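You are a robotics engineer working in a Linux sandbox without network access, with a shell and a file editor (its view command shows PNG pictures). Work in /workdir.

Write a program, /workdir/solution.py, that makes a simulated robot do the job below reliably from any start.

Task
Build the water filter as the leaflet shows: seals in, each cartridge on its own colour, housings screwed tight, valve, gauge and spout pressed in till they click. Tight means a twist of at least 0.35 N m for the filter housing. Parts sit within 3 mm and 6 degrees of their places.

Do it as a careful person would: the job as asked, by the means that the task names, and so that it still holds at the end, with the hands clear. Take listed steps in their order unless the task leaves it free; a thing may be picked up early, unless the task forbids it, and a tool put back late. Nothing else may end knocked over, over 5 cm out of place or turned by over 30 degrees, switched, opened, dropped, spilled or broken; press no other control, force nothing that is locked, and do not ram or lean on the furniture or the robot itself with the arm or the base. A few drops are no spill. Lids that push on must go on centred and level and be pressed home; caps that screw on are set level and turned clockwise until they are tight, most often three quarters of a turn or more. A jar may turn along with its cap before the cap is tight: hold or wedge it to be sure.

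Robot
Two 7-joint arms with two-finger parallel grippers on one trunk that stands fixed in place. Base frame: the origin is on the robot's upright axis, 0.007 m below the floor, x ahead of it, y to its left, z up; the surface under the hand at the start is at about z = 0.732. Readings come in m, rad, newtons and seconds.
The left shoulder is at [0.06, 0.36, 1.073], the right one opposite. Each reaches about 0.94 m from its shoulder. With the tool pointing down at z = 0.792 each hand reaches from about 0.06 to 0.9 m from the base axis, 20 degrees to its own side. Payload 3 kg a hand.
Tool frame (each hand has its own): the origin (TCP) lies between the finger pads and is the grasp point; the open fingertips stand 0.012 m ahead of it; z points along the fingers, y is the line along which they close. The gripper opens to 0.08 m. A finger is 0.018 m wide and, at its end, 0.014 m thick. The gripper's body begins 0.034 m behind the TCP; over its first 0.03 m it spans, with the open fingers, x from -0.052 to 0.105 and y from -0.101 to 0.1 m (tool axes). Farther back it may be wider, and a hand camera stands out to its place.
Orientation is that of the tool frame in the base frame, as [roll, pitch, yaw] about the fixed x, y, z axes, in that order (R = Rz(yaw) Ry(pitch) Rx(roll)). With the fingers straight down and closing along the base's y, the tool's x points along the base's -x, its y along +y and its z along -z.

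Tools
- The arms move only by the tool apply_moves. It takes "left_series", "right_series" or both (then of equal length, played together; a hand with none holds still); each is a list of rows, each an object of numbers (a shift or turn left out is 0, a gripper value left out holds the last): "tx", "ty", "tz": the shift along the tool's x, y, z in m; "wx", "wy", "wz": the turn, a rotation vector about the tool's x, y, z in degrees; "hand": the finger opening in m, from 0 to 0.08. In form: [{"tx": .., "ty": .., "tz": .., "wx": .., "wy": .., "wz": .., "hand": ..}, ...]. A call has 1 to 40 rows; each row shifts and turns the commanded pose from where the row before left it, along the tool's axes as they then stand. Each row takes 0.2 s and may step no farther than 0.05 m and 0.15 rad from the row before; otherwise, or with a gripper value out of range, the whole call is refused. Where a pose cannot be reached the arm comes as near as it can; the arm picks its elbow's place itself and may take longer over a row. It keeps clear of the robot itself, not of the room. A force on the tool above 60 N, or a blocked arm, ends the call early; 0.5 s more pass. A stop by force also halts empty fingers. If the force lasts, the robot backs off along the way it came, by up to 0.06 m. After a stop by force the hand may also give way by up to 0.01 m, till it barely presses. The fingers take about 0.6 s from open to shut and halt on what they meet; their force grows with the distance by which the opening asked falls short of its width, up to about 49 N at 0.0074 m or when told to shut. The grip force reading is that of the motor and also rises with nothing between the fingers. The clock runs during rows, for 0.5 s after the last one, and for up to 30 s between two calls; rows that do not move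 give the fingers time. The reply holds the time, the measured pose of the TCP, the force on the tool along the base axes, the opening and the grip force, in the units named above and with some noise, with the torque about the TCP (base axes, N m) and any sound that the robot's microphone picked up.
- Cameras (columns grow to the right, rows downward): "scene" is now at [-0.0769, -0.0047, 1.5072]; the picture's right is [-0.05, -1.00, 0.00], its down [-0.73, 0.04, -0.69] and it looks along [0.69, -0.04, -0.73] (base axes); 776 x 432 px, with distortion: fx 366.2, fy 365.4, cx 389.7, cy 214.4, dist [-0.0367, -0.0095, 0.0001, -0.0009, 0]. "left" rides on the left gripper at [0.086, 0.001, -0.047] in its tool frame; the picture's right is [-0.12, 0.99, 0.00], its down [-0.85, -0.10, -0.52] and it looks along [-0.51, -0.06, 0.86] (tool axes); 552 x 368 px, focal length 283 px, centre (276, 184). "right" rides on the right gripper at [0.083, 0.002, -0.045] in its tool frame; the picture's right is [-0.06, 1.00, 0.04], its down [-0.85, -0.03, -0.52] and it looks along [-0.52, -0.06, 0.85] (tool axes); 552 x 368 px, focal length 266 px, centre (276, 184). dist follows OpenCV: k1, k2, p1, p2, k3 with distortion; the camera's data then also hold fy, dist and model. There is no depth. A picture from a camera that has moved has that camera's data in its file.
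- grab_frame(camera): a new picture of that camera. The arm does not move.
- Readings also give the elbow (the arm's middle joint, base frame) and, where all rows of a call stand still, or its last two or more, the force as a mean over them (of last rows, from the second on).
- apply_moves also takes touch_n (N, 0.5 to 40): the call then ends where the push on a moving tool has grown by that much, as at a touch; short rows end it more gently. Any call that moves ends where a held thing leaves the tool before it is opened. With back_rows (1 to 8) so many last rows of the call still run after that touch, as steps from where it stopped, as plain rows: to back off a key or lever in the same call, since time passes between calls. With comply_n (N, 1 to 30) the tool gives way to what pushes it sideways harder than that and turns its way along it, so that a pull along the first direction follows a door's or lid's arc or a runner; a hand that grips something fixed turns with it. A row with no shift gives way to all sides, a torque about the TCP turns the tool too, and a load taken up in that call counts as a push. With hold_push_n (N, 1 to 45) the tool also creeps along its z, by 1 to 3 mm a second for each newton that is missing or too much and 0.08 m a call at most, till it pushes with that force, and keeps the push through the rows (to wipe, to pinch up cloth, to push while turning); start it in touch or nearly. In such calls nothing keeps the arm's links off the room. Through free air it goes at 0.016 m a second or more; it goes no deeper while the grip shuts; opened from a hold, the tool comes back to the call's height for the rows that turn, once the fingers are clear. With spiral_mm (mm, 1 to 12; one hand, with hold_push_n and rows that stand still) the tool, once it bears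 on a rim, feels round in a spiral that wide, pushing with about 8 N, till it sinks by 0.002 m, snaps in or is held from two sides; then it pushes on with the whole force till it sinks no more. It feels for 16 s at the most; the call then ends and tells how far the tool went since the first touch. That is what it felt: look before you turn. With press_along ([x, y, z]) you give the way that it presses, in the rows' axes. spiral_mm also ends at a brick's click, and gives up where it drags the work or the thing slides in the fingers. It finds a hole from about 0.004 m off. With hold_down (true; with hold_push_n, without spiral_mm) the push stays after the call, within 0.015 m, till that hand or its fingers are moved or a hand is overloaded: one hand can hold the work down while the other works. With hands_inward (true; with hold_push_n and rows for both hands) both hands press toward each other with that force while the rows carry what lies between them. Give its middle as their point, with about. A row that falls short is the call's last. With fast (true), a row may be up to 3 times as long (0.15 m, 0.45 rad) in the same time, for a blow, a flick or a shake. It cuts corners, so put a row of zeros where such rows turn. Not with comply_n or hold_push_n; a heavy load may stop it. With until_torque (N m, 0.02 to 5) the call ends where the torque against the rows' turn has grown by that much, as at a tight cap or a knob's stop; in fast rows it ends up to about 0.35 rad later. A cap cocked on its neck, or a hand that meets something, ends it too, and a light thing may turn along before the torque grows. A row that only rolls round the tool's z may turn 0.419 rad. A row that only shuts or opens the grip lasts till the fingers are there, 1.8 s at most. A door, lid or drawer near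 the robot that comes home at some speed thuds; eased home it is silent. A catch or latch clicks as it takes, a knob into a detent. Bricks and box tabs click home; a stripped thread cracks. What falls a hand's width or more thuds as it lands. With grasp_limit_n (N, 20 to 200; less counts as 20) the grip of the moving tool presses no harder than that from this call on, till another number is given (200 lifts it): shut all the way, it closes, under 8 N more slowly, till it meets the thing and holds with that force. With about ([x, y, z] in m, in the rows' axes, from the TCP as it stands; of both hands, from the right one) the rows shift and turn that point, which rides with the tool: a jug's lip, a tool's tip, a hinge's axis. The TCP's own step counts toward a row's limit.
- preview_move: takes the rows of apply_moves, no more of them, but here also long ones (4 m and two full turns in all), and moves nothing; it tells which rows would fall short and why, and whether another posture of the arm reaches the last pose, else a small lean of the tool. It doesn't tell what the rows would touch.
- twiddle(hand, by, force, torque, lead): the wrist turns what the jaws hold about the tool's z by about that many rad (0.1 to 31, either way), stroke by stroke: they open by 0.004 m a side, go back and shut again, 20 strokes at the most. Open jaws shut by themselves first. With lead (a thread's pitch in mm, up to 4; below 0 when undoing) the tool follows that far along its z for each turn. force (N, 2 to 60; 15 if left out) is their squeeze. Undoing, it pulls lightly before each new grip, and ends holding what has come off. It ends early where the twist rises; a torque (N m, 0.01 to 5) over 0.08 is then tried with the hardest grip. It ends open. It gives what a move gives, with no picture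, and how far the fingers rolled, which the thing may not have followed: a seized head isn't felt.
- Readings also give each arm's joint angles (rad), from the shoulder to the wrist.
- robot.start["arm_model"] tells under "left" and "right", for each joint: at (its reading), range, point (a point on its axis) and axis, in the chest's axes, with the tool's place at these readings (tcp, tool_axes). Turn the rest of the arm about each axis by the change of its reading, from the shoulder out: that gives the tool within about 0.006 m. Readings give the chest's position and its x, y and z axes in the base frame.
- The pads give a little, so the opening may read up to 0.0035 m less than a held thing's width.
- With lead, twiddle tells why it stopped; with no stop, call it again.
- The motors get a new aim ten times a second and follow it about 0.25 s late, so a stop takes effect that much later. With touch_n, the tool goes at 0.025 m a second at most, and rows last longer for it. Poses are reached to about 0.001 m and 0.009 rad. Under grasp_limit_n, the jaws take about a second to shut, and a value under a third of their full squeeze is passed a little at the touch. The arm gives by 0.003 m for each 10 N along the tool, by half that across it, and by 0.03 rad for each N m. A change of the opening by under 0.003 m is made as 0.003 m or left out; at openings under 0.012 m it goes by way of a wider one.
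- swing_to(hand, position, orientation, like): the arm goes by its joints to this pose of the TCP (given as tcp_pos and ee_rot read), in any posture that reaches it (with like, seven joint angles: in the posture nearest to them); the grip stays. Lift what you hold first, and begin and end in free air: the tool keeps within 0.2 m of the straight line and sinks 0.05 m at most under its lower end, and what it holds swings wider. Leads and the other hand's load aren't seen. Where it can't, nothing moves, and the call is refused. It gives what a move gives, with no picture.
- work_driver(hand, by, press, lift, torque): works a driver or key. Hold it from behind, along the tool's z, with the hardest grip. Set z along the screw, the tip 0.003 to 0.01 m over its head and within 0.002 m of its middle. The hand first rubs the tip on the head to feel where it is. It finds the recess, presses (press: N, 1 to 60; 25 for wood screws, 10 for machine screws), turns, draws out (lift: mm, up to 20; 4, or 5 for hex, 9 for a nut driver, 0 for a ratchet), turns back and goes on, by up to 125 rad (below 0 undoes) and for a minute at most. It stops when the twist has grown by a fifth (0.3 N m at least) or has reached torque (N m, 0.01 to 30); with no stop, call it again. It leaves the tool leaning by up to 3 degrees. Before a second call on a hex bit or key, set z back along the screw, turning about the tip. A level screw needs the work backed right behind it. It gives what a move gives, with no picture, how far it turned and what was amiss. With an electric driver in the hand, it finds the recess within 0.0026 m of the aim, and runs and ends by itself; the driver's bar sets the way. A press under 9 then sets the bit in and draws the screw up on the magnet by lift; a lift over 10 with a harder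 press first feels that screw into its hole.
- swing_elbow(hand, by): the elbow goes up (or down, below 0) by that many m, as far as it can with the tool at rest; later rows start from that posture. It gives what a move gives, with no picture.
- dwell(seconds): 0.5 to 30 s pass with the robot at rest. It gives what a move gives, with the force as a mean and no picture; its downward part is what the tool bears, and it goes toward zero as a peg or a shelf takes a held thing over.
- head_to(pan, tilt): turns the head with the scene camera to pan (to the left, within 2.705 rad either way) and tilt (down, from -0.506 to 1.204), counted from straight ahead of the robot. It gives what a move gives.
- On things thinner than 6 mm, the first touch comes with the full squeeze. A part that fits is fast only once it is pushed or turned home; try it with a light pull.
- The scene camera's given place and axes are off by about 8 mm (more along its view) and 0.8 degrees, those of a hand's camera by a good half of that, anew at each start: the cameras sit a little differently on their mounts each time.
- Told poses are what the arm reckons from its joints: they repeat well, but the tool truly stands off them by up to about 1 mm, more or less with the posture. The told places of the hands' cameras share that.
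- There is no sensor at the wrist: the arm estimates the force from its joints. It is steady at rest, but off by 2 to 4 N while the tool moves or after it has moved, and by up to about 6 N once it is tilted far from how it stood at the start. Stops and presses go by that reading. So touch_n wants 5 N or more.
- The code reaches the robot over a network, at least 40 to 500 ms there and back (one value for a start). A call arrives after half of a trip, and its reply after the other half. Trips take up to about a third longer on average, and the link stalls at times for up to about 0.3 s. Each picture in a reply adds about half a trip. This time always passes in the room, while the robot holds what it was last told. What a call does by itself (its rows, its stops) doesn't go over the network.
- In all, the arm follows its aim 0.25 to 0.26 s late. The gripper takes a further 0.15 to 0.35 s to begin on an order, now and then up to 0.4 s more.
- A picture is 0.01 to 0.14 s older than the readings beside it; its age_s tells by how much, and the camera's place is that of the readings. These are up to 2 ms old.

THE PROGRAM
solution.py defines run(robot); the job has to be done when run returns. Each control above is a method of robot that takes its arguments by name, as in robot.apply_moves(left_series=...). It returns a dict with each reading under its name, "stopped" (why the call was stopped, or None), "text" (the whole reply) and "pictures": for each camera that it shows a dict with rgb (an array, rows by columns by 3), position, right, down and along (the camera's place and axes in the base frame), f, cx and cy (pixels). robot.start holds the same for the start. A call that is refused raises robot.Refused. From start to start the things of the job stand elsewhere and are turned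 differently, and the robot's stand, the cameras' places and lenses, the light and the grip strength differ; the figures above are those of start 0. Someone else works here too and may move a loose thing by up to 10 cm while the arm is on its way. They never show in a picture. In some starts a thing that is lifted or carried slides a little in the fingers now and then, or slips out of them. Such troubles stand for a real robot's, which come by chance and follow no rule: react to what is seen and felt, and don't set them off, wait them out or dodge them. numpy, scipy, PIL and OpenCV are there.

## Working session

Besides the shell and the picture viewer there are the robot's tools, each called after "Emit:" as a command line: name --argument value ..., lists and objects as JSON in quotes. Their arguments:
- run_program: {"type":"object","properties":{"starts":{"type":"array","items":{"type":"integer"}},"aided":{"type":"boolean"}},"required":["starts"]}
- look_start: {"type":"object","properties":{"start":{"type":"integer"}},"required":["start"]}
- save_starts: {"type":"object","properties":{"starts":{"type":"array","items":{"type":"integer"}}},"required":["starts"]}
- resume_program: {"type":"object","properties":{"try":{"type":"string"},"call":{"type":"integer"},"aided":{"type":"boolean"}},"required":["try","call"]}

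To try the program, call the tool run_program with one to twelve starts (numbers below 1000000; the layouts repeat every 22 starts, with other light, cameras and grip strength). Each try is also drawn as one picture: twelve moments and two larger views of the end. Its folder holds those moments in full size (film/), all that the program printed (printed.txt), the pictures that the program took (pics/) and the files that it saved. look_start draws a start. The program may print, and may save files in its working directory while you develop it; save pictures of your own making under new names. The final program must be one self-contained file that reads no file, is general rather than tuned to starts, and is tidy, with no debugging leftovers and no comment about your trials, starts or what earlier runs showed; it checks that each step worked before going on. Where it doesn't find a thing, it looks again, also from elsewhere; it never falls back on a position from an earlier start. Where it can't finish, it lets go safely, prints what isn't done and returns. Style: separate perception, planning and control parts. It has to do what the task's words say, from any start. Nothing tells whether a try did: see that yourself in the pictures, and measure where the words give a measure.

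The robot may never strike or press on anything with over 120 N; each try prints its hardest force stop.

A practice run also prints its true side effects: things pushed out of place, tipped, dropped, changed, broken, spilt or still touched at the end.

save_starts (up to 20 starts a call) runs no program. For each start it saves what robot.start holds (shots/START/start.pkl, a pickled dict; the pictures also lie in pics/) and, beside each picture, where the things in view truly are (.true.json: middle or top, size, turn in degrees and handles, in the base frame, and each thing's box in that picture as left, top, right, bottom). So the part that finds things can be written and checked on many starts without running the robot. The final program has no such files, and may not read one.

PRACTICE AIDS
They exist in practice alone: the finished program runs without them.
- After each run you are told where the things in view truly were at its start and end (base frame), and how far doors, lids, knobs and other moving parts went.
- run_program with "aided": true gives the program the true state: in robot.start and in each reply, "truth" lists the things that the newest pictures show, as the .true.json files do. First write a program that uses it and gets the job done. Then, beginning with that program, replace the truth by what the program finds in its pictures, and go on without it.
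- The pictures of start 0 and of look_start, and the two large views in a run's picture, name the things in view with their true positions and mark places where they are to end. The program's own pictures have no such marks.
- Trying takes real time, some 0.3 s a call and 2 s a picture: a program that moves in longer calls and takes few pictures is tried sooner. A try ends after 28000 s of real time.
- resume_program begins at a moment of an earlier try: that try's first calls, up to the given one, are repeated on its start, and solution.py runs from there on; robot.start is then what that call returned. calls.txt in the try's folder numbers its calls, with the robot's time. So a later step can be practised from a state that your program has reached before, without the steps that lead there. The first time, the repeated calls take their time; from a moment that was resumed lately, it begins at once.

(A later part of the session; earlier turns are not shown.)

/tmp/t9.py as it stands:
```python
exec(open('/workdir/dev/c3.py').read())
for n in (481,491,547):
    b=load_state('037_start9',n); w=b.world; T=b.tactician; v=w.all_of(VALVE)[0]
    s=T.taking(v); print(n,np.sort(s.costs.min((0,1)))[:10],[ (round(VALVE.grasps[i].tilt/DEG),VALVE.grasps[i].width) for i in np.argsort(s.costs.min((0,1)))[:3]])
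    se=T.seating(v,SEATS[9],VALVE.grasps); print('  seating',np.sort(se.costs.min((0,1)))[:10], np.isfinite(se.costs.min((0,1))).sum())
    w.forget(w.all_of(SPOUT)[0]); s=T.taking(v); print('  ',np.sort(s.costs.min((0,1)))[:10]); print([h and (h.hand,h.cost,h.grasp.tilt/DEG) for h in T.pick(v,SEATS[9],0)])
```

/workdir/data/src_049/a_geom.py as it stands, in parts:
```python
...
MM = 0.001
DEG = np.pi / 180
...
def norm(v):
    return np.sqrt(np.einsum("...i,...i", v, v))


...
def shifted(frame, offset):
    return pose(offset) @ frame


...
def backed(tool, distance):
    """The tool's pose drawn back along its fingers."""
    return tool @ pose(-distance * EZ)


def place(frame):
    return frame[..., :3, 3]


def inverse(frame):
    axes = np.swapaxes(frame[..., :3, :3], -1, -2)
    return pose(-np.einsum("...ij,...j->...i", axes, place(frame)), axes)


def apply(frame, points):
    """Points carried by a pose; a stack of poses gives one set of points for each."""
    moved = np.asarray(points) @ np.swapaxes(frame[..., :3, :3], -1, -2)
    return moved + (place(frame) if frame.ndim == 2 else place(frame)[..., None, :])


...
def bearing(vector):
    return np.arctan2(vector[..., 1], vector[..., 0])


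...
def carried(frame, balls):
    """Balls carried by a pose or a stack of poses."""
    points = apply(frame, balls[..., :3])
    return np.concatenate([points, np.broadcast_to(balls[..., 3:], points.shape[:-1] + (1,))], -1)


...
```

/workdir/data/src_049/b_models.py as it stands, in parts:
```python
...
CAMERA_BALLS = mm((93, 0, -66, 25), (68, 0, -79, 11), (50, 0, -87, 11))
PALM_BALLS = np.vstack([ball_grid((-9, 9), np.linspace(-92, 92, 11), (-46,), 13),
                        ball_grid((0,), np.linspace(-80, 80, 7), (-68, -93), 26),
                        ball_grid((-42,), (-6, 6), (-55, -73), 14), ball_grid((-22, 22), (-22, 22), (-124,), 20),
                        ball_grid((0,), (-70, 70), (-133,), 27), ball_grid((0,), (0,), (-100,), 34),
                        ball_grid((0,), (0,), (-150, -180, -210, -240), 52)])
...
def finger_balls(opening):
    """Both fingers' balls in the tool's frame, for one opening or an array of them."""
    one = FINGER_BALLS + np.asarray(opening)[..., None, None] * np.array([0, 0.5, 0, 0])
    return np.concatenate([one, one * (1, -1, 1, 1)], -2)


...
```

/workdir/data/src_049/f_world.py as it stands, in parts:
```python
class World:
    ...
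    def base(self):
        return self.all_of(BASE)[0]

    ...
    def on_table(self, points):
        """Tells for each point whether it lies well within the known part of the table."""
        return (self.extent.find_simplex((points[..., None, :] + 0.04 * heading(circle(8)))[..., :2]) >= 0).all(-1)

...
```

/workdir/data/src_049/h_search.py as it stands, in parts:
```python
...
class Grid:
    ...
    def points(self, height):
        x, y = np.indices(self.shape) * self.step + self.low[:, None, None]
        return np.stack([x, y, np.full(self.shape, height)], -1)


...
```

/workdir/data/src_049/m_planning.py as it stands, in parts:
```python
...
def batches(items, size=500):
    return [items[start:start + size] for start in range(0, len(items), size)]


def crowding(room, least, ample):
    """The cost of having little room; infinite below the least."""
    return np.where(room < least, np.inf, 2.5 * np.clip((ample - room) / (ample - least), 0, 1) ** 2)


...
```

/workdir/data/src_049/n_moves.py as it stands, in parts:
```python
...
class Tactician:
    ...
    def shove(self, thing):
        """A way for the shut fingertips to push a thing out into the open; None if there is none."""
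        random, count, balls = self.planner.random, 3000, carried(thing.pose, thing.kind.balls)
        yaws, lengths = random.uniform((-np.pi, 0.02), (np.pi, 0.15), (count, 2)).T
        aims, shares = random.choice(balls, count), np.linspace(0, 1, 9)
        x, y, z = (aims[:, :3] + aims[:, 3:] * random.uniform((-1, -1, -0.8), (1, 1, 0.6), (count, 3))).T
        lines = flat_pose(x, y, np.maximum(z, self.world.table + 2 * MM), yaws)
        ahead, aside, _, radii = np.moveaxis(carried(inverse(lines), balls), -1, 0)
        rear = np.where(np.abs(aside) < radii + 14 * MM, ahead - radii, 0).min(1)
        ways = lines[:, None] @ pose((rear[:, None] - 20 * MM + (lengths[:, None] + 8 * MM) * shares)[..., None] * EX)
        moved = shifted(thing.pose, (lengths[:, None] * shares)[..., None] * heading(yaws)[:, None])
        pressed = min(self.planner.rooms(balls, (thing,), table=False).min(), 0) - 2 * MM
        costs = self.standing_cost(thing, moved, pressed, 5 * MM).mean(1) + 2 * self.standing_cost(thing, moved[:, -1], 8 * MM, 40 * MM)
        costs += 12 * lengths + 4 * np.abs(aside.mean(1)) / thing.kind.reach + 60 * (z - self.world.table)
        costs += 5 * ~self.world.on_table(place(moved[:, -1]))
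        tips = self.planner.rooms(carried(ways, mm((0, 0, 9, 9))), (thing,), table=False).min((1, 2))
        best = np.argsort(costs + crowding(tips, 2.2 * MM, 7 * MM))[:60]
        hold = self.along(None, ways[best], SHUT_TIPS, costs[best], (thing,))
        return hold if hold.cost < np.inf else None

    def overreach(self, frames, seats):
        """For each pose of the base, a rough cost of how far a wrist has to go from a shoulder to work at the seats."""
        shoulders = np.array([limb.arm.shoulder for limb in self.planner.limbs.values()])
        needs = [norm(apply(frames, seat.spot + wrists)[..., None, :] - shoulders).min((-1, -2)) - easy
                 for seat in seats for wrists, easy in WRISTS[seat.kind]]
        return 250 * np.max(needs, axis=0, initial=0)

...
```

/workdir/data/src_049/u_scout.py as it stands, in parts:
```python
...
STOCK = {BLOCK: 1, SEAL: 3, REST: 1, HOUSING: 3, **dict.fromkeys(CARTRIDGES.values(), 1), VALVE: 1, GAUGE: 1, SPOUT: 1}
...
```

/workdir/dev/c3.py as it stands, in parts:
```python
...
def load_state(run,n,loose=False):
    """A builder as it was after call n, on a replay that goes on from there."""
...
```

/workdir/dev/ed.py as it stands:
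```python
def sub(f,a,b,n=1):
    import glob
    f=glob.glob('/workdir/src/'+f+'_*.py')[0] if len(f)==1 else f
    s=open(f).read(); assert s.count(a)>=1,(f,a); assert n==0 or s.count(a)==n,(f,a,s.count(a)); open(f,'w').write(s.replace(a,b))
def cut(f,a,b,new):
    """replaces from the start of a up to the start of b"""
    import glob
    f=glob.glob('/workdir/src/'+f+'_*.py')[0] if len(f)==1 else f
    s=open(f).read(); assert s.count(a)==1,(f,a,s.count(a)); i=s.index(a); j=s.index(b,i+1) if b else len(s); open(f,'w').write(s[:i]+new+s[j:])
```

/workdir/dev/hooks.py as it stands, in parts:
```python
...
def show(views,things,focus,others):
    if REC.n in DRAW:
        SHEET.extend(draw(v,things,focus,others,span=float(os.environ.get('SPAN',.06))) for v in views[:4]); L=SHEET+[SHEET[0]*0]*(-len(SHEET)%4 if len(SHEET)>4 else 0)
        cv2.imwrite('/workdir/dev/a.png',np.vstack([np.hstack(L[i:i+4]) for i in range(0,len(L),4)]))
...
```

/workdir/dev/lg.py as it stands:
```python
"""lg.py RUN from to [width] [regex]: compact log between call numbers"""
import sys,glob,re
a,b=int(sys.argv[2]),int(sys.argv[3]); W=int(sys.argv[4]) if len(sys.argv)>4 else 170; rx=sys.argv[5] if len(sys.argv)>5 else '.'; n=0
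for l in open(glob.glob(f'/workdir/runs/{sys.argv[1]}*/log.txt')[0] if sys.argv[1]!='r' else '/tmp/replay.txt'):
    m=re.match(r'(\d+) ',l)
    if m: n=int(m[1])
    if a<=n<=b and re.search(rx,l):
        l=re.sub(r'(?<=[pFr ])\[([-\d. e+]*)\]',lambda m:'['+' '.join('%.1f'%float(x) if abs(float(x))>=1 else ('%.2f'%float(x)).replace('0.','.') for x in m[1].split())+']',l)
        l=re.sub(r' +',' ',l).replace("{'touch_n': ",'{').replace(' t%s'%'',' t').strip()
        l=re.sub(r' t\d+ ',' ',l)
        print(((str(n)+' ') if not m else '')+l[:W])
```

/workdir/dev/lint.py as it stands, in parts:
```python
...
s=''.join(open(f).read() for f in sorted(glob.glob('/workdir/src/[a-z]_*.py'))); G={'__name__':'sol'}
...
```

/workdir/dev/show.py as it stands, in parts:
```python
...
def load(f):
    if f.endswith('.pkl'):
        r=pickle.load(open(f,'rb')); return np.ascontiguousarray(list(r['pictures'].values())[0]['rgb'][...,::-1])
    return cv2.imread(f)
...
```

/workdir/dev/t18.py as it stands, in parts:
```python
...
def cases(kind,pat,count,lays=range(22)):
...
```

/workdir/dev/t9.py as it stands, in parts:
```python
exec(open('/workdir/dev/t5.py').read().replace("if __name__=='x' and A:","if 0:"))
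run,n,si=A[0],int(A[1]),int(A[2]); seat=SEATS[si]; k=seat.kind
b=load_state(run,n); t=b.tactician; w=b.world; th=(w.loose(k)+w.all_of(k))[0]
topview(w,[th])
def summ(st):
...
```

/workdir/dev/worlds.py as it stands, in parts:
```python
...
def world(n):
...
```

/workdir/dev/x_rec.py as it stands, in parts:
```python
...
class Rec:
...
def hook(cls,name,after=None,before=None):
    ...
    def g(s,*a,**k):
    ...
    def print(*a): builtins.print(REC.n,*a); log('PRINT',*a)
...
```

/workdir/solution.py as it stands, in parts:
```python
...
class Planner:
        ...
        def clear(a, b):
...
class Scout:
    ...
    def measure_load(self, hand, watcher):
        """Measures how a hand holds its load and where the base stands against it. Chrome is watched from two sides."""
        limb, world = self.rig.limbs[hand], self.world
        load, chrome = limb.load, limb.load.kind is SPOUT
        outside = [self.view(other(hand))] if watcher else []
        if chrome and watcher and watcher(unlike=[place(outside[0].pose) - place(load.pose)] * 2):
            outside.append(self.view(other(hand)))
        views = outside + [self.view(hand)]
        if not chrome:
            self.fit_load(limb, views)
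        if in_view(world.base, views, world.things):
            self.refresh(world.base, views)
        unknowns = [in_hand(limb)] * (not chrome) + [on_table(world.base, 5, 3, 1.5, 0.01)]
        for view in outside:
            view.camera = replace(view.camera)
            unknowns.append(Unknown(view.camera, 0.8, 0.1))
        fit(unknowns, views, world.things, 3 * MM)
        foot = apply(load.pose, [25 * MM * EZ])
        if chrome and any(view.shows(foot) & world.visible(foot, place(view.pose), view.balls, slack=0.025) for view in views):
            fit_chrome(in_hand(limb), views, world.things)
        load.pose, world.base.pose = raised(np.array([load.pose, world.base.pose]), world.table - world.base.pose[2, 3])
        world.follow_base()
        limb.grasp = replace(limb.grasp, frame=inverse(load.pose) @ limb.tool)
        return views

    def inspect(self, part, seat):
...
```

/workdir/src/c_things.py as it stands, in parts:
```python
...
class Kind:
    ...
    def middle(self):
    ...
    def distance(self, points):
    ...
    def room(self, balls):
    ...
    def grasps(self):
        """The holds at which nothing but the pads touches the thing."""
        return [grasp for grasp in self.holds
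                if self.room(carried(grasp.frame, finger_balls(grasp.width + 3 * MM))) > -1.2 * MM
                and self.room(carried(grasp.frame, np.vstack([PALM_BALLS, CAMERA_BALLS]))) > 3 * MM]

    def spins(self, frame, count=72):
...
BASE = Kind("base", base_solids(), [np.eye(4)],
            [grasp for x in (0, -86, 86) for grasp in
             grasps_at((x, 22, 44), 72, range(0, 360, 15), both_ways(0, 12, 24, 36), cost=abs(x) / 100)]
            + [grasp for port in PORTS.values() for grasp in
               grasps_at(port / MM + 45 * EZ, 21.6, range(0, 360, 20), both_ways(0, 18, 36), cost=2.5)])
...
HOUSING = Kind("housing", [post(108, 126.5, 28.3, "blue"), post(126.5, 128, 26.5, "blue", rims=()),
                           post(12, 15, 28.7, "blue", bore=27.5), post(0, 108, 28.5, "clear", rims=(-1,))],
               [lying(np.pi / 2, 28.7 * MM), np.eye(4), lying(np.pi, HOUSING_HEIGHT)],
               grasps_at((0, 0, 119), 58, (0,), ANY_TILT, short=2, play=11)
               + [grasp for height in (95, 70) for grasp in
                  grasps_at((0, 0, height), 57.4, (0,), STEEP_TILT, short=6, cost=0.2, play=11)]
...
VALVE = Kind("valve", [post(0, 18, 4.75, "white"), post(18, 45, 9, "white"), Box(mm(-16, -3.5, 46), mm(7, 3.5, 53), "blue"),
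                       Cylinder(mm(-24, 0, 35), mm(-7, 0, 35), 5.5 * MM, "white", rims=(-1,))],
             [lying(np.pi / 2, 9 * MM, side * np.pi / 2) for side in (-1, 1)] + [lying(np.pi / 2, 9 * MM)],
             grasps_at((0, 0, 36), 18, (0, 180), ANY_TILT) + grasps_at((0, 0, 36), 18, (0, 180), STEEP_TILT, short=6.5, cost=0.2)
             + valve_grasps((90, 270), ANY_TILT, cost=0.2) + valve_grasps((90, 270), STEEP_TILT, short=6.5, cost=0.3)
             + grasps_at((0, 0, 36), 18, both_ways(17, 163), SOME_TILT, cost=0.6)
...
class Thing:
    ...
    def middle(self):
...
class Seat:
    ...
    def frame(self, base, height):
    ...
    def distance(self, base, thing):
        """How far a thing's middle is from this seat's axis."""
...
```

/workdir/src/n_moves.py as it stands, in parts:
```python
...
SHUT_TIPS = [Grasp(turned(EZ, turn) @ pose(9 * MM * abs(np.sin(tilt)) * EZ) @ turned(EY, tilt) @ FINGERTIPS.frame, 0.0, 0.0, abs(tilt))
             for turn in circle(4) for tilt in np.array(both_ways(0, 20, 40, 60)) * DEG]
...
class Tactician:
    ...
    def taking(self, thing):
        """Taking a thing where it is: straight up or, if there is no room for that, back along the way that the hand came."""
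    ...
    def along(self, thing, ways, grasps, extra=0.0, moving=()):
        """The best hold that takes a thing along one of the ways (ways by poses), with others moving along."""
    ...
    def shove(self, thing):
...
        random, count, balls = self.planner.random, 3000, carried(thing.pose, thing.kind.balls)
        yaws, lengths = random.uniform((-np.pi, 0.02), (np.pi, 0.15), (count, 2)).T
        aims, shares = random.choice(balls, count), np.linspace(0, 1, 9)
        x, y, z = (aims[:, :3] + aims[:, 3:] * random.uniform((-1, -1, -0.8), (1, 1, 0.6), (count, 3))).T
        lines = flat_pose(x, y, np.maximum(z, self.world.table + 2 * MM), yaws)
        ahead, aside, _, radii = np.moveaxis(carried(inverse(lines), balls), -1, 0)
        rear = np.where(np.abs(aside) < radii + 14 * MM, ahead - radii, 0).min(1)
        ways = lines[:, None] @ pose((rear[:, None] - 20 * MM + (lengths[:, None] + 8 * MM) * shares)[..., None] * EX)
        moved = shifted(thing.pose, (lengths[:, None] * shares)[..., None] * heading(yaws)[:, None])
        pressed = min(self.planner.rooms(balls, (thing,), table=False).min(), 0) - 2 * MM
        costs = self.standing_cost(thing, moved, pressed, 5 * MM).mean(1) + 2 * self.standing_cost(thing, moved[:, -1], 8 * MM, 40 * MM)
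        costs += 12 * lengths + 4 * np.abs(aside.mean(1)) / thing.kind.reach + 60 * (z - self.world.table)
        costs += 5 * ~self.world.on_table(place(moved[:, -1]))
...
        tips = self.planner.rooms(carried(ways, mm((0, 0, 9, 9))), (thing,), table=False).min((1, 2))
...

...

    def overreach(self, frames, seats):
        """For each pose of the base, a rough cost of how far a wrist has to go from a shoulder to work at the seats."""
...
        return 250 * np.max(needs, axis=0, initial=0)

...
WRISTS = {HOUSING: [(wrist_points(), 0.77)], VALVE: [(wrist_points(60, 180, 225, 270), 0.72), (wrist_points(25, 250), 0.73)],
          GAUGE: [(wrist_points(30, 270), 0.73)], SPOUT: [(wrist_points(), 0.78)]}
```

```bash
cd /workdir && export OMP_NUM_THREADS=1 && python - <<'E'
exec(open('dev/ed.py').read())
sub('n','''        """A way for the shut fingertips to push a thing out into the open; None if there is none."""''',
'''        """A way for the shut fingertips to push a thing into the open and into reach; None if there is none."""''')
sub('n','''        costs += 5 * ~self.world.on_table(place(moved[:, -1]))
''','''        costs += 5 * ~self.world.on_table(place(moved[:, -1]))
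        costs += 90 * np.maximum(self.stretch(apply(moved[:, -1], thing.kind.middle[None])) - 0.86, 0)
''')
sub('n','''        best = np.argsort(costs + crowding(tips, 2.2 * MM, 7 * MM))[:60]
        hold = self.along(None, ways[best], SHUT_TIPS, costs[best], (thing,))
        return hold if hold.cost < np.inf else None

''','''        order = np.argsort(costs + crowding(tips, 2.2 * MM, 7 * MM))
        holds = (self.along(None, ways[best], SHUT_TIPS, costs[best], (thing,)) for best in batches(order[:600], 60))
        return next((hold for hold in holds if hold.cost < np.inf), None)

    def stretch(self, points):
        """How far the nearest of some points is from the nearer shoulder."""
        return norm(points[..., None, :] - [limb.arm.shoulder for limb in self.planner.limbs.values()]).min((-1, -2))

''')
cut('n','''        shoulders = np.array([limb.arm.shoulder''','''        return 250 *''','''        needs = [self.stretch(apply(frames, seat.spot + wrists)) - easy for seat in seats for wrists, easy in WRISTS[seat.kind]]
''')
E
cat > dev/t19.py <<'E'
import sys; AA=sys.argv[1:]; sys.argv=sys.argv[:1]
exec(open('/workdir/dev/t18.py').read())
kind,pat,n,lays={'h':(HOUSING,'===== housing',6,(7,10,11)),'v':(VALVE,'===== valve',10,(2,3,6,17,19,20))}[AA[0]]
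for lay,i,b,th in cases(kind,pat,n,lays):
    t=b.tactician
    if t.taking(th).costs.min()<np.inf: continue
    print(lay,i,np.round(th.middle,2),end=' ')
    for k in range(4):
        t0=time.time(); s=t.shove(th)
        if not s: print('no shove %.0fs'%(time.time()-t0),end=' '); break
        d=place(s.tools[-2])-place(s.tools[1]); d=d*(1-0.008/norm(d)); th.pose=shifted(th.pose,d); c=t.taking(th).costs.min()
        print('| %s tilt %.0f %.0fs take %.1f'%(np.round(d[:2]*1e3),s.grasp.tilt/DEG,time.time()-t0,c),end=' ')
        if c<np.inf: break
    print(flush=True)
E
(timeout 550 python dev/t19.py h) > dev/o1.txt 2>&1 & (timeout 550 python dev/t19.py v) > dev/o2.txt 2>&1; wait; cat dev/o1.txt dev/o2.txt; python dev/t9.py 049_start189 429 8 | head -1
```

```text
7 2 [ 0.94 -0.09  0.76] no shove 19s 
7 4 [ 0.91 -0.09  0.76] no shove 20s 
7 5 [ 0.92 -0.05  0.76] no shove 20s 
10 0 [ 1.01 -0.24  0.75] no shove 15s 
10 1 [ 1.   -0.26  0.75] no shove 16s 
10 2 [ 1.02 -0.23  0.75] no shove 16s 
10 5 [ 1.03 -0.25  0.75] no shove 19s 
11 2 [ 0.94 -0.19  0.75] no shove 18s 
11 5 [ 0.91 -0.15  0.75] | [ 17. -31.] tilt 20 12s take inf | [ 14. -18.] tilt 20 17s take inf no shove 18s 
2 2 [ 0.74 -0.16  0.74] | [-114.  -15.] tilt 20 3s take 0.7 
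2 8 [0.76 0.03 0.74] | [ 7. 22.] tilt 20 3s take 1.6 
3 4 [ 0.68 -0.55  0.74] no shove 18s 
6 1 [ 0.74 -0.35  0.73] no shove 24s 
6 5 [ 0.71 -0.34  0.73] | [-27.  16.] tilt 20 3s take 1.1 
17 3 [ 0.92 -0.18  0.74] | [-4. 20.] tilt 40 14s take inf no shove 20s 
17 5 [ 0.91 -0.19  0.74] | [-20.  31.] tilt 60 14s take inf | [-24. -56.] tilt 60 13s take 1.8 
17 8 [ 0.92 -0.18  0.74] | [-7. 24.] tilt 40 18s take inf | [ 13. -19.] tilt 60 19s take inf no shove 20s 
19 3 [0.95 0.25 0.73] no shove 19s 
19 5 [0.95 0.19 0.73] no shove 18s 
19 8 [0.93 0.2  0.73] | [ -9. -32.] tilt 40 20s take inf no shove 20s 
20 9 [0.41 0.02 0.73] | [21. 10.] tilt 20 8s take inf | [-28.  52.] tilt 60 6s take 1.0 
take l57/120:2.6 l57/135:4.3 l57/148:4.9
```

```bash
cd /workdir && export OMP_NUM_THREADS=1 && python dev/lg.py 049_start192 54 62 170; python dev/lg.py 049_start192 90 100 170 | grep -B4 PRINT; cat > dev/t20.py <<'E'
exec(open('/workdir/dev/c3.py').read())
for run in ('048_start170','049_start192'):
  for l in os.popen(f"python /workdir/dev/lg.py {run} 1 2000 160 'met something on their way to the base'").read().splitlines():
    n=int(l.split()[0]); b=load_state(run,n); w=b.world
    for h,l in b.rig.limbs.items():
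        f=inverse(w.base.pose)@l.tool
        if norm(place(f))<.15:
            B=carried(f,finger_balls(l.opening)); d=BASE.distance(B[:,:3])-B[:,3]
            print(run,n,h,np.round(place(f)*1e3,1),'y',np.round(f[:3,1],2),'z',np.round(f[:3,2],2),'room %.1f'%(d.min()*1e3),np.round(B[d.argmin()]*1e3))
r=[BASE.room(carried(g.frame,finger_balls(g.release))) for g in BASE.grasps]
print(np.round(np.percentile(r,[0,5,10,20,30,50,100])*1e3,1),len(r))
for k in STOCK:
    if k.holds: print(k.name,np.round(np.percentile([min(k.room(carried(backed(g.frame,d),finger_balls(o))) for d in (0,.01,.02,.04) for o in (g.release,g.opening)) for g in k.grasps],[0,5,10,20,50])*1e3,1))
E
python dev/t20.py
```

```text
54 pic right
54 refresh base moved [-.24 .07 .00] 0.0deg sup 0.75 like 0.65 TE [-.42 .20 .65] yaw 3.0 tilt 0
55 r rows5 {8.0} p[785.0 -269.9 772.7] F[.00 -.50 2.0] T[-0.14 -0.02 -0.05] w80.0 ["stopped in row 4 (right hand): F changed by as much as was asked; the commanded pose n
56 r rows6 {8.0} p[784.9 -269.9 772.7] F[.20 -.40 1.8] T[-0.1 0.16 -0.06] w80.0 ["stopped in row 3 (right hand): F changed by as much as was asked; the commanded pose now
56 PRINT seal at the black spigot: the fingers met something on their way to the base
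57 r grip 80 p[785.1 -269.9 772.7] F[.40 -.30 1.5] T[-0.1 0.17 -0.06] w80.0
58 r rows2 p[784.5 -270.1 832.0] F[.60 -.70 .90] T[-0.07 -0.02 -0.29] w80.0
59 l swing p[299.7 500.1 1158.2] F[2.2 -.50 -.10] T[-0.12 0.18 -0.09] w80.0 q[-0.04 -0.99 -0.34 2.6 -0.28 1.5 -0.21]
60 r swing p[795.7 -286.2 954.7] F[-.50 -.60 .20] T[-0.04 0.03 -0.06] w80.0 q[ 0.12 0.68 0.04 1.4 -0.35 1.02 -1.97]
61 pic right
62 r swing p[717.3 -161.0 907.0] F[1.0 -1.0 1.4] T[ 0. 0.17 -0.11] w80.0 q[ 0.24 0.66 0.17 1.54 -0.56 1.11 1.07]
91 pic right
91 refresh base moved [.09 -.59 .00] 0.0deg sup 0.70 like 0.80 TE [-.72 .64 .65] yaw 3.0 tilt 0
92 r rows5 {8.0} p[785.2 -271.0 772.6] F[.40 -.40 1.9] T[-0.1 0.15 0.07] w80.0 ["stopped in row 4 (right hand): F changed by as much as was asked; the commanded pose now 
93 r rows6 {8.0} p[785.3 -270.9 772.6] F[1.5 -.40 2.0] T[-0.15 0.2 -0.13] w80.0 ["stopped in row 4 (right hand): F changed by as much as was asked; the commanded pose now
93 PRINT seal at the black spigot: the fingers met something on their way to the base
048_start170 59 right [-0.1 21.9 54.4] y [-0.97  0.26  0.  ] z [ 0.  0. -1.] room 0.4 [51. 15. 45.  2.]
049_start192 56 right [ 0.5 22.3 54.6] y [-0.96  0.26 -0.  ] z [ 0. -0. -1.] room 0.6 [-51.  30.  45.   2.]
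049_start192 93 right [ 0.6 21.7 54.5] y [ 0.97  0.26 -0.  ] z [-0. -0. -1.] room 0.4 [52. 29. 45.  2.]
[-3.2 -1.   1.9  2.   2.2  2.9  4.1] 615
seal [1.2 1.2 1.2 1.2 3.1]
housing [4.  4.  4.  4.2 4.3]
black cartridge [4. 4. 4. 4. 4.]
white cartridge [4. 4. 4. 4. 4.]
orange cartridge [4. 4. 4. 4. 4.]
valve [0.4 1.8 3.6 4.  4. ]
gauge [2.5 2.5 3.7 4.  4. ]
spout [1.6 1.6 1.7 2.4 4. ]
```

```bash
cd /workdir && export OMP_NUM_THREADS=1 && python - <<'E'
exec(open('dev/ed.py').read())
sub('c','''                if self.room(carried(grasp.frame, finger_balls(grasp.width + 3 * MM))) > -1.2 * MM
''','''                if self.room(carried(grasp.frame, finger_balls(grasp.width + 3 * MM))) > -1.2 * MM
                and self.room(carried(grasp.frame, finger_balls(grasp.release))) > 1.1 * MM
''')
E
cat > dev/t21.py <<'E'
exec(open('/workdir/dev/c3.py').read())
for k in [BASE,*STOCK]:
    if k.holds:
        old=[g for g in k.holds if k.room(carried(g.frame, finger_balls(g.width + 3 * MM))) > -1.2 * MM and k.room(carried(g.frame, np.vstack([PALM_BALLS, CAMERA_BALLS]))) > 3 * MM]
        print(k.name,len(old),len(k.grasps))
d={}
for g in BASE.grasps:
    if g.width>.05 and abs(g.frame[0,3])<.01:
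        B=carried(g.frame,finger_balls(g.release)); r=np.min([s.distance(B[:,:3])-B[:,3] for s in BASE.solids[1:]])
        d.setdefault(round(bearing(g.frame[:3,1])/DEG)%180,[]).append(round(r*1e3,1))
for k in sorted(d): print(k,len(d[k]),min(d[k]),max(d[k]))
E
python dev/t21.py
```

```text
base 615 567
seal 14 14
housing 40 40
black cartridge 45 45
white cartridge 45 45
orange cartridge 45 45
valve 368 360
gauge 51 51
spout 307 307
30 10 1.9 4.0
45 13 4.0 4.0
60 11 4.0 4.0
75 10 4.0 4.0
90 10 4.0 4.0
105 10 4.0 4.0
120 11 4.0 4.0
135 13 4.0 4.0
150 10 1.9 4.0
```

```bash
cd /workdir && cat dev/hooks.py dev/x_rec.py dev/build.py dev/lint.py; sed -n 1,40p src/a_geom.py
```

```text
hook(Scout,'refresh',lambda s,b,r,t,views,**k: log('   refresh',t.kind.name,'moved',(t.middle-apply(b,t.kind.middle))*1e3,'%.1fdeg'%(gap(b,t.pose)[1]/DEG),'sup %.2f like %.2f'%(support(t,views,s.world.things),likeness(t,views,s.world.things)),rel(s.world.mounted[t]) if t in s.world.mounted else '',tr(t)),lambda s,t,*a,**k:t.pose)
def _ml(s,b,views,hand,*a,**k):
    l=s.rig.limbs[hand]; w=s.world
    if views: log('   load slid',rel(inverse(l.grasp.frame)@b),'in base',rel(inverse(w.base.pose)@l.load.pose),'sup',np.array([[support(t,[v],w.things) for v in views] for t in (l.load,w.base)]).ravel(),'d',np.array([norm(place(v.pose)-place(l.load.pose)) for v in views]),tr(l.load),'| base',tr(w.base)[8:])
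hook(Scout,'measure_load',_ml,lambda s,hand,*a,**k:s.rig.limbs[hand].grasp.frame)
hook(Scout,'calibrate',lambda s,b,r,*a: log('   cams',[rel(c.pose) for c in s.cameras.values()],'table %.4f'%s.world.table,tr(s.world.base)))
hook(Search,'best',lambda s,b,r,*a,**k: r and r[1] and log('   found',r[1].kind.name,'%.2f'%r[0],r[1].middle*1e3))
hook(Builder,'fill',None,lambda s,seat: log('=====',seat.name))
hook(Tactician,'pick',lambda s,b,r,*a: log('   pick',[h and '%s tilt %.0f w%.0f cost %.1f'%(h.hand,h.grasp.tilt/DEG,h.grasp.width*1e3,h.cost) for h in r]))
hook(Scout,'relocate',lambda s,b,r,t,*a: log('   relocate',t.kind.name,'moved',(t.middle-apply(b,t.kind.middle))*1e3,'%.1fdeg'%(gap(b,t.pose)[1]/DEG),tr(t)),lambda s,t,*a,**k:t.pose)
hook(Tactician,'stroke',lambda s,b,r,t,turn,*a: r and log('   stroke %.2f of %.2f %s tilt %.0f w%.0f cost %.1f'%(r[1],turn,r[0].hand,r[0].grasp.tilt/DEG,r[0].grasp.width*1e3,r[0].cost)))
hook(Search,'in_seat',lambda s,b,r,t: log('   in_seat %.2f'%r[0],rel(inverse(s.world.base.pose)@r[1].pose),tr(r[1])))
def draw(v,things,focus,others,r=200,span=.06):
    sc=float(np.clip(r/(span*v.focal/norm(focus-place(v.pose))),1,8)); c=v.project(focus)[0]; c=np.clip(c,0,[552,368])
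    M=np.array([[sc,0,r-sc*c[0]],[0,sc,r-sc*c[1]]]); im=cv2.warpAffine(np.clip(v.rgb/v.camera.grey*95,0,255).astype(np.uint8)[...,::-1].copy(),M,(2*r,2*r),flags=cv2.INTER_CUBIC)
    for t in things:
        l=outline(t,place(v.pose),span/25,others); l=l[v.shows(l.points)]
        for p in v.project(l.points)[0]@M[:,:2].T+M[:,2]:
            x,y=int(round(p[0])),int(round(p[1]))
            if 0<=x<2*r and 0<=y<2*r: im[y:y+2,x:x+2]=(0,255,0)
    cv2.putText(im,str(REC.n),(4,18),0,.6,(0,255,255),2); return im
SHEET=[]; DRAW=[int(x) for x in os.environ.get('DRAW','').split(',') if x]
def show(views,things,focus,others):
    if REC.n in DRAW:
        SHEET.extend(draw(v,things,focus,others,span=float(os.environ.get('SPAN',.06))) for v in views[:4]); L=SHEET+[SHEET[0]*0]*(-len(SHEET)%4 if len(SHEET)>4 else 0)
        cv2.imwrite('/workdir/dev/a.png',np.vstack([np.hstack(L[i:i+4]) for i in range(0,len(L),4)]))
hook(Scout,'measure_load',lambda s,b,v,hand,*a,**k: v and show(v,[s.rig.limbs[hand].load,s.world.base],place(s.rig.limbs[hand].load.pose),s.world.things))
hook(Scout,'refresh',lambda s,b,r,t,views,**k: (t.kind is not BASE or os.environ.get('BASE')) and show(views,[t,s.world.base],t.middle,s.world.things))
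if hasattr(Scout,'feel_table'): hook(Scout,'feel_table',lambda s,b,r: log('   table %.4f -> %.4f'%(b,s.world.table)),lambda s:s.world.table)
# ---- development only: records every call and prints what perception found
import pickle,time,traceback,os
np.set_printoptions(precision=2,suppress=True,linewidth=200)
LOG=[]
def log(*a):
    s=' '.join(str(x) for x in a); LOG.append(s); _logf.write(s+'\n'); _logf.flush()
def brief(name,kw,r):
    if name=='grab_frame': return 'pic '+kw['camera']
    h=kw.get('hand') or ('left' if 'left_series' in kw else 'right'); rows=kw.get(h+'_series',[])
    what='swing' if name=='swing_to' else 'grip %.0f'%(rows[0]['hand']*1e3) if len(rows)==1 and list(rows[0])==['hand'] else 'rows%d'%len(rows) if rows else name
    opt={k:v for k,v in kw.items() if k in('touch_n','until_torque','hold_push_n','spiral_mm')}
    extra=[l for l in r['text'].split('\n') if not l.startswith(('t:','left_','right_','chest','head pan')) and 'joints allow' not in l and 'stops so far' not in l]
    extra=[l.replace('the force on the tool','F').replace('The commanded pose now lies on','CMD')[:170] for l in extra]
    return f"{h[0]} {what} {opt or ''} t{r['t']:.0f} p{np.array(r[h+'_tcp_pos'])*1e3} F{np.array(r[h+'_contact_force'])} T{np.array(r[h+'_ft_torque'])} w{r[h+'_width']*1e3:.1f} {extra or ''}"+(f" q{np.array(r[h+'_joint angles'])}" if name=='swing_to' else '')
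class Rec:
    def __init__(s,robot): s.r=robot; s.start=robot.start; s.Refused=robot.Refused; s.n=0; s.truth=[]; s.f=None if 'Replay' in globals() else open('rec.pkl','wb'); s.save(('start',{},robot.start))
    def save(s,x):
        if s.f:
            n,k,r=x
            if isinstance(r,dict) and r.get('pictures'): r=dict(r,pictures={c:dict(p,rgb=cv2.imencode('.png',p['rgb'],[cv2.IMWRITE_PNG_COMPRESSION,1])[1]) for c,p in r['pictures'].items()})
            pickle.dump((n,k,r),s.f); s.f.flush()
    def __getattr__(s,name):
        def f(**kw):
            snapshot(s.n); s.n+=1
            try: r=getattr(s.r,name)(**kw)
            except s.Refused as e: s.save((name,kw,str(e))); log(s.n,'REFUSED',name,e); raise
            s.save((name,kw,r)); log(s.n,brief(name,kw,r))
            if name=='grab_frame': s.truth=r.get('truth',[])
            return r
        return f
def rel(f): return '%s r%s'%(place(f)*1e3,rotvec(f[:3,:3])/DEG)
def tr(thing):
    c=apply(thing.pose,np.mean([[sg*max(sg*s.frame[i,3]+s.extent(s.frame[i,:3]) for s in thing.kind.solids) for i in range(3)] for sg in (-1,1)],0)-(thing.kind is BASE)*1.5*MM*EZ); ts=[t for t in REC.truth if thing.kind.name.split()[-1] in t['name'] and 'centre' in t]
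    if not ts: return ''
    t=min(ts,key=lambda t:norm(t['centre']-c)); return 'TE %s yaw %s tilt %s'%((t['centre']-c)*1e3,t.get('yaw'),t.get('tilt'))
def hook(cls,name,after=None,before=None):
    f=getattr(cls,name)
    def g(s,*a,**k):
        b=before(s,*a,**k) if before else None
        r=None
        try: r=f(s,*a,**k); return r
        finally:
            if after:
                try: after(s,b,r,*a,**k)
                except Exception: log('hook',traceback.format_exc())
    setattr(cls,name,g)
exec(open('/workdir/dev/hooks.py').read())
exec(open('/workdir/dev/snap.py').read())
_run=run
def run(robot):
    global REC,_logf,print
    _logf=open('log.txt' if 'Replay' not in globals() else '/tmp/replay.txt','w'); REC=Rec(robot); t0=time.time(); c0=time.process_time()
    import builtins
    def print(*a): builtins.print(REC.n,*a); log('PRINT',*a)
    try: _run(REC)
    except Exception: print(traceback.format_exc()[-900:])
    if 'Replay' not in globals(): pickle.dump(STATES,open('states.pkl','wb'))
    import resource; print('real %.0f cpu %.0f mem %.0f'%(time.time()-t0,time.process_time()-c0,resource.getrusage(resource.RUSAGE_SELF).ru_maxrss/1e3))
"""build.py [extra files]: concatenates src into solution.py, with dev extras at the end"""
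import glob,sys
s=''.join(open(f).read() for f in sorted(glob.glob('/workdir/src/[a-z]_*.py')))
for f in sys.argv[1:]: s+='\n\n'+open(f).read()
open('/workdir/solution.py','w').write(s); compile(s,'solution.py','exec'); print(len(s.splitlines()),'lines')
"""undefined globals, unused definitions, unknown attributes, call arity"""
import ast,glob,builtins,symtable,re,inspect
s=''.join(open(f).read() for f in sorted(glob.glob('/workdir/src/[a-z]_*.py'))); G={'__name__':'sol'}
import sys,types; m=types.ModuleType('sol'); sys.modules['sol']=m; exec(s,m.__dict__); G=m.__dict__
def walk(t):
    for y in t.get_symbols():
        if y.is_global() and y.is_referenced() and y.get_name() not in G and not hasattr(builtins,y.get_name()): print('undefined',t.get_name(),y.get_name())
        if t.get_type()=='function' and y.is_local() and not y.is_referenced() and not y.get_name().startswith(('_','.','self')) and not any(y.get_name() in c.get_identifiers() for c in t.get_children()): print('unused local',t.get_name(),y.get_name())
    for c in t.get_children(): walk(c)
walk(symtable.symtable(s,'s','exec'))
T=ast.parse(s); words=re.findall(r'\w+',s)
defs={}
for n in ast.walk(T):
    if isinstance(n,(ast.FunctionDef,ast.ClassDef)): defs.setdefault(n.name,[]).append(n)
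for name in list(defs)+[k for k in G if k.isupper()]:
    if words.count(name)<2 and not name.startswith('__') and name!='run': print('unused',name)
for n in ast.walk(T):
    if isinstance(n,ast.Call) and isinstance(n.func,ast.Attribute) and n.func.attr in defs and not any(isinstance(a,ast.Starred) for a in n.args):
        if ast.unparse(n.func.value).split('.')[0] in('np','cv2','ndimage'): continue
        ok=False
        for d in defs[n.func.attr]:
            if isinstance(d,ast.FunctionDef):
                a=d.args; k=len(n.args)+1; ok|=(k<=len(a.args) or bool(a.vararg)) and k+len(n.keywords)>=len(a.args)-len(a.defaults)
        if not ok: print('arity',n.lineno,ast.unparse(n)[:100])
print([ (i+1,len(l)) for i,l in enumerate(s.splitlines()) if len(l)>140])
"""Builds the water filter: seals, cartridges, housings, then valve, gauge and spout.

The file has five parts: geometry, models, perception, planning and control.
Lengths are in metres and angles in radians. A pose is a 4 x 4 matrix; most helpers also take stacks of them.
"""
import heapq
import itertools
from dataclasses import dataclass, field, replace
from functools import cache, cached_property, partial

import cv2
import numpy as np
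from scipy import ndimage
from scipy.spatial import Delaunay
from scipy.spatial.transform import Rotation

# ======================================================================================
# Geometry
# ======================================================================================

EX, EY, EZ = np.eye(3)
MM = 0.001
DEG = np.pi / 180
HANDS = ("left", "right")


def mm(*values):
    return np.array(values, float) * MM


def norm(v):
    return np.sqrt(np.einsum("...i,...i", v, v))


def unit(v):
    v = np.asarray(v, float)
    return v / np.maximum(norm(v), 1e-12)[..., None]


def wrap(angle):
```

```bash
cd /workdir && export OMP_NUM_THREADS=1 && python - <<'E'
exec(open('dev/ed.py').read())
sub('u','''        limb.grasp = replace(limb.grasp, frame=inverse(load.pose) @ limb.tool)
        return views
''','''        limb.grasp = replace(limb.grasp, frame=inverse(load.pose) @ limb.tool)
''')
sub('dev/hooks.py','''def _ml(s,b,views,hand,*a,**k):
    l=s.rig.limbs[hand]; w=s.world
    if views:''','''SEEN=[]
hook(Scout,'view',lambda s,b,r,*a: (SEEN.append(r),SEEN.__delitem__(slice(0,-3))))
def _ml(s,b,views,hand,*a,**k):
    l=s.rig.limbs[hand]; w=s.world; views=list(SEEN)
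    if views and l.load and l.grasp.frame is not b:''')
sub('dev/hooks.py','lambda s,hand,*a,**k:s.rig.limbs[hand].grasp.frame)','lambda s,hand,*a,**k:(SEEN.clear(),s.rig.limbs[hand].grasp.frame)[1])')
sub('dev/hooks.py','v and show(v,[s.rig','s.rig.limbs[hand].load and show(SEEN,[s.rig')
E
python dev/lint.py | tail -5; python dev/build.py dev/x_rec.py && python -c "import runpy; runpy.run_path('solution.py')" && cp -r src data/src_050; df -h /workdir | tail -1; du -sh runs
```

```text
arity 1204 green.reshape(marks.shape[:-1]).mean(-1)
arity 1379 balls[:, 3].mean()
arity 1401 kind.mark.balls()[:, :3].mean(0)
arity 1878 aside.mean(1)
[]
2922 lines
/dev/vda        252G   14G   68G  17% /
12G	runs
```

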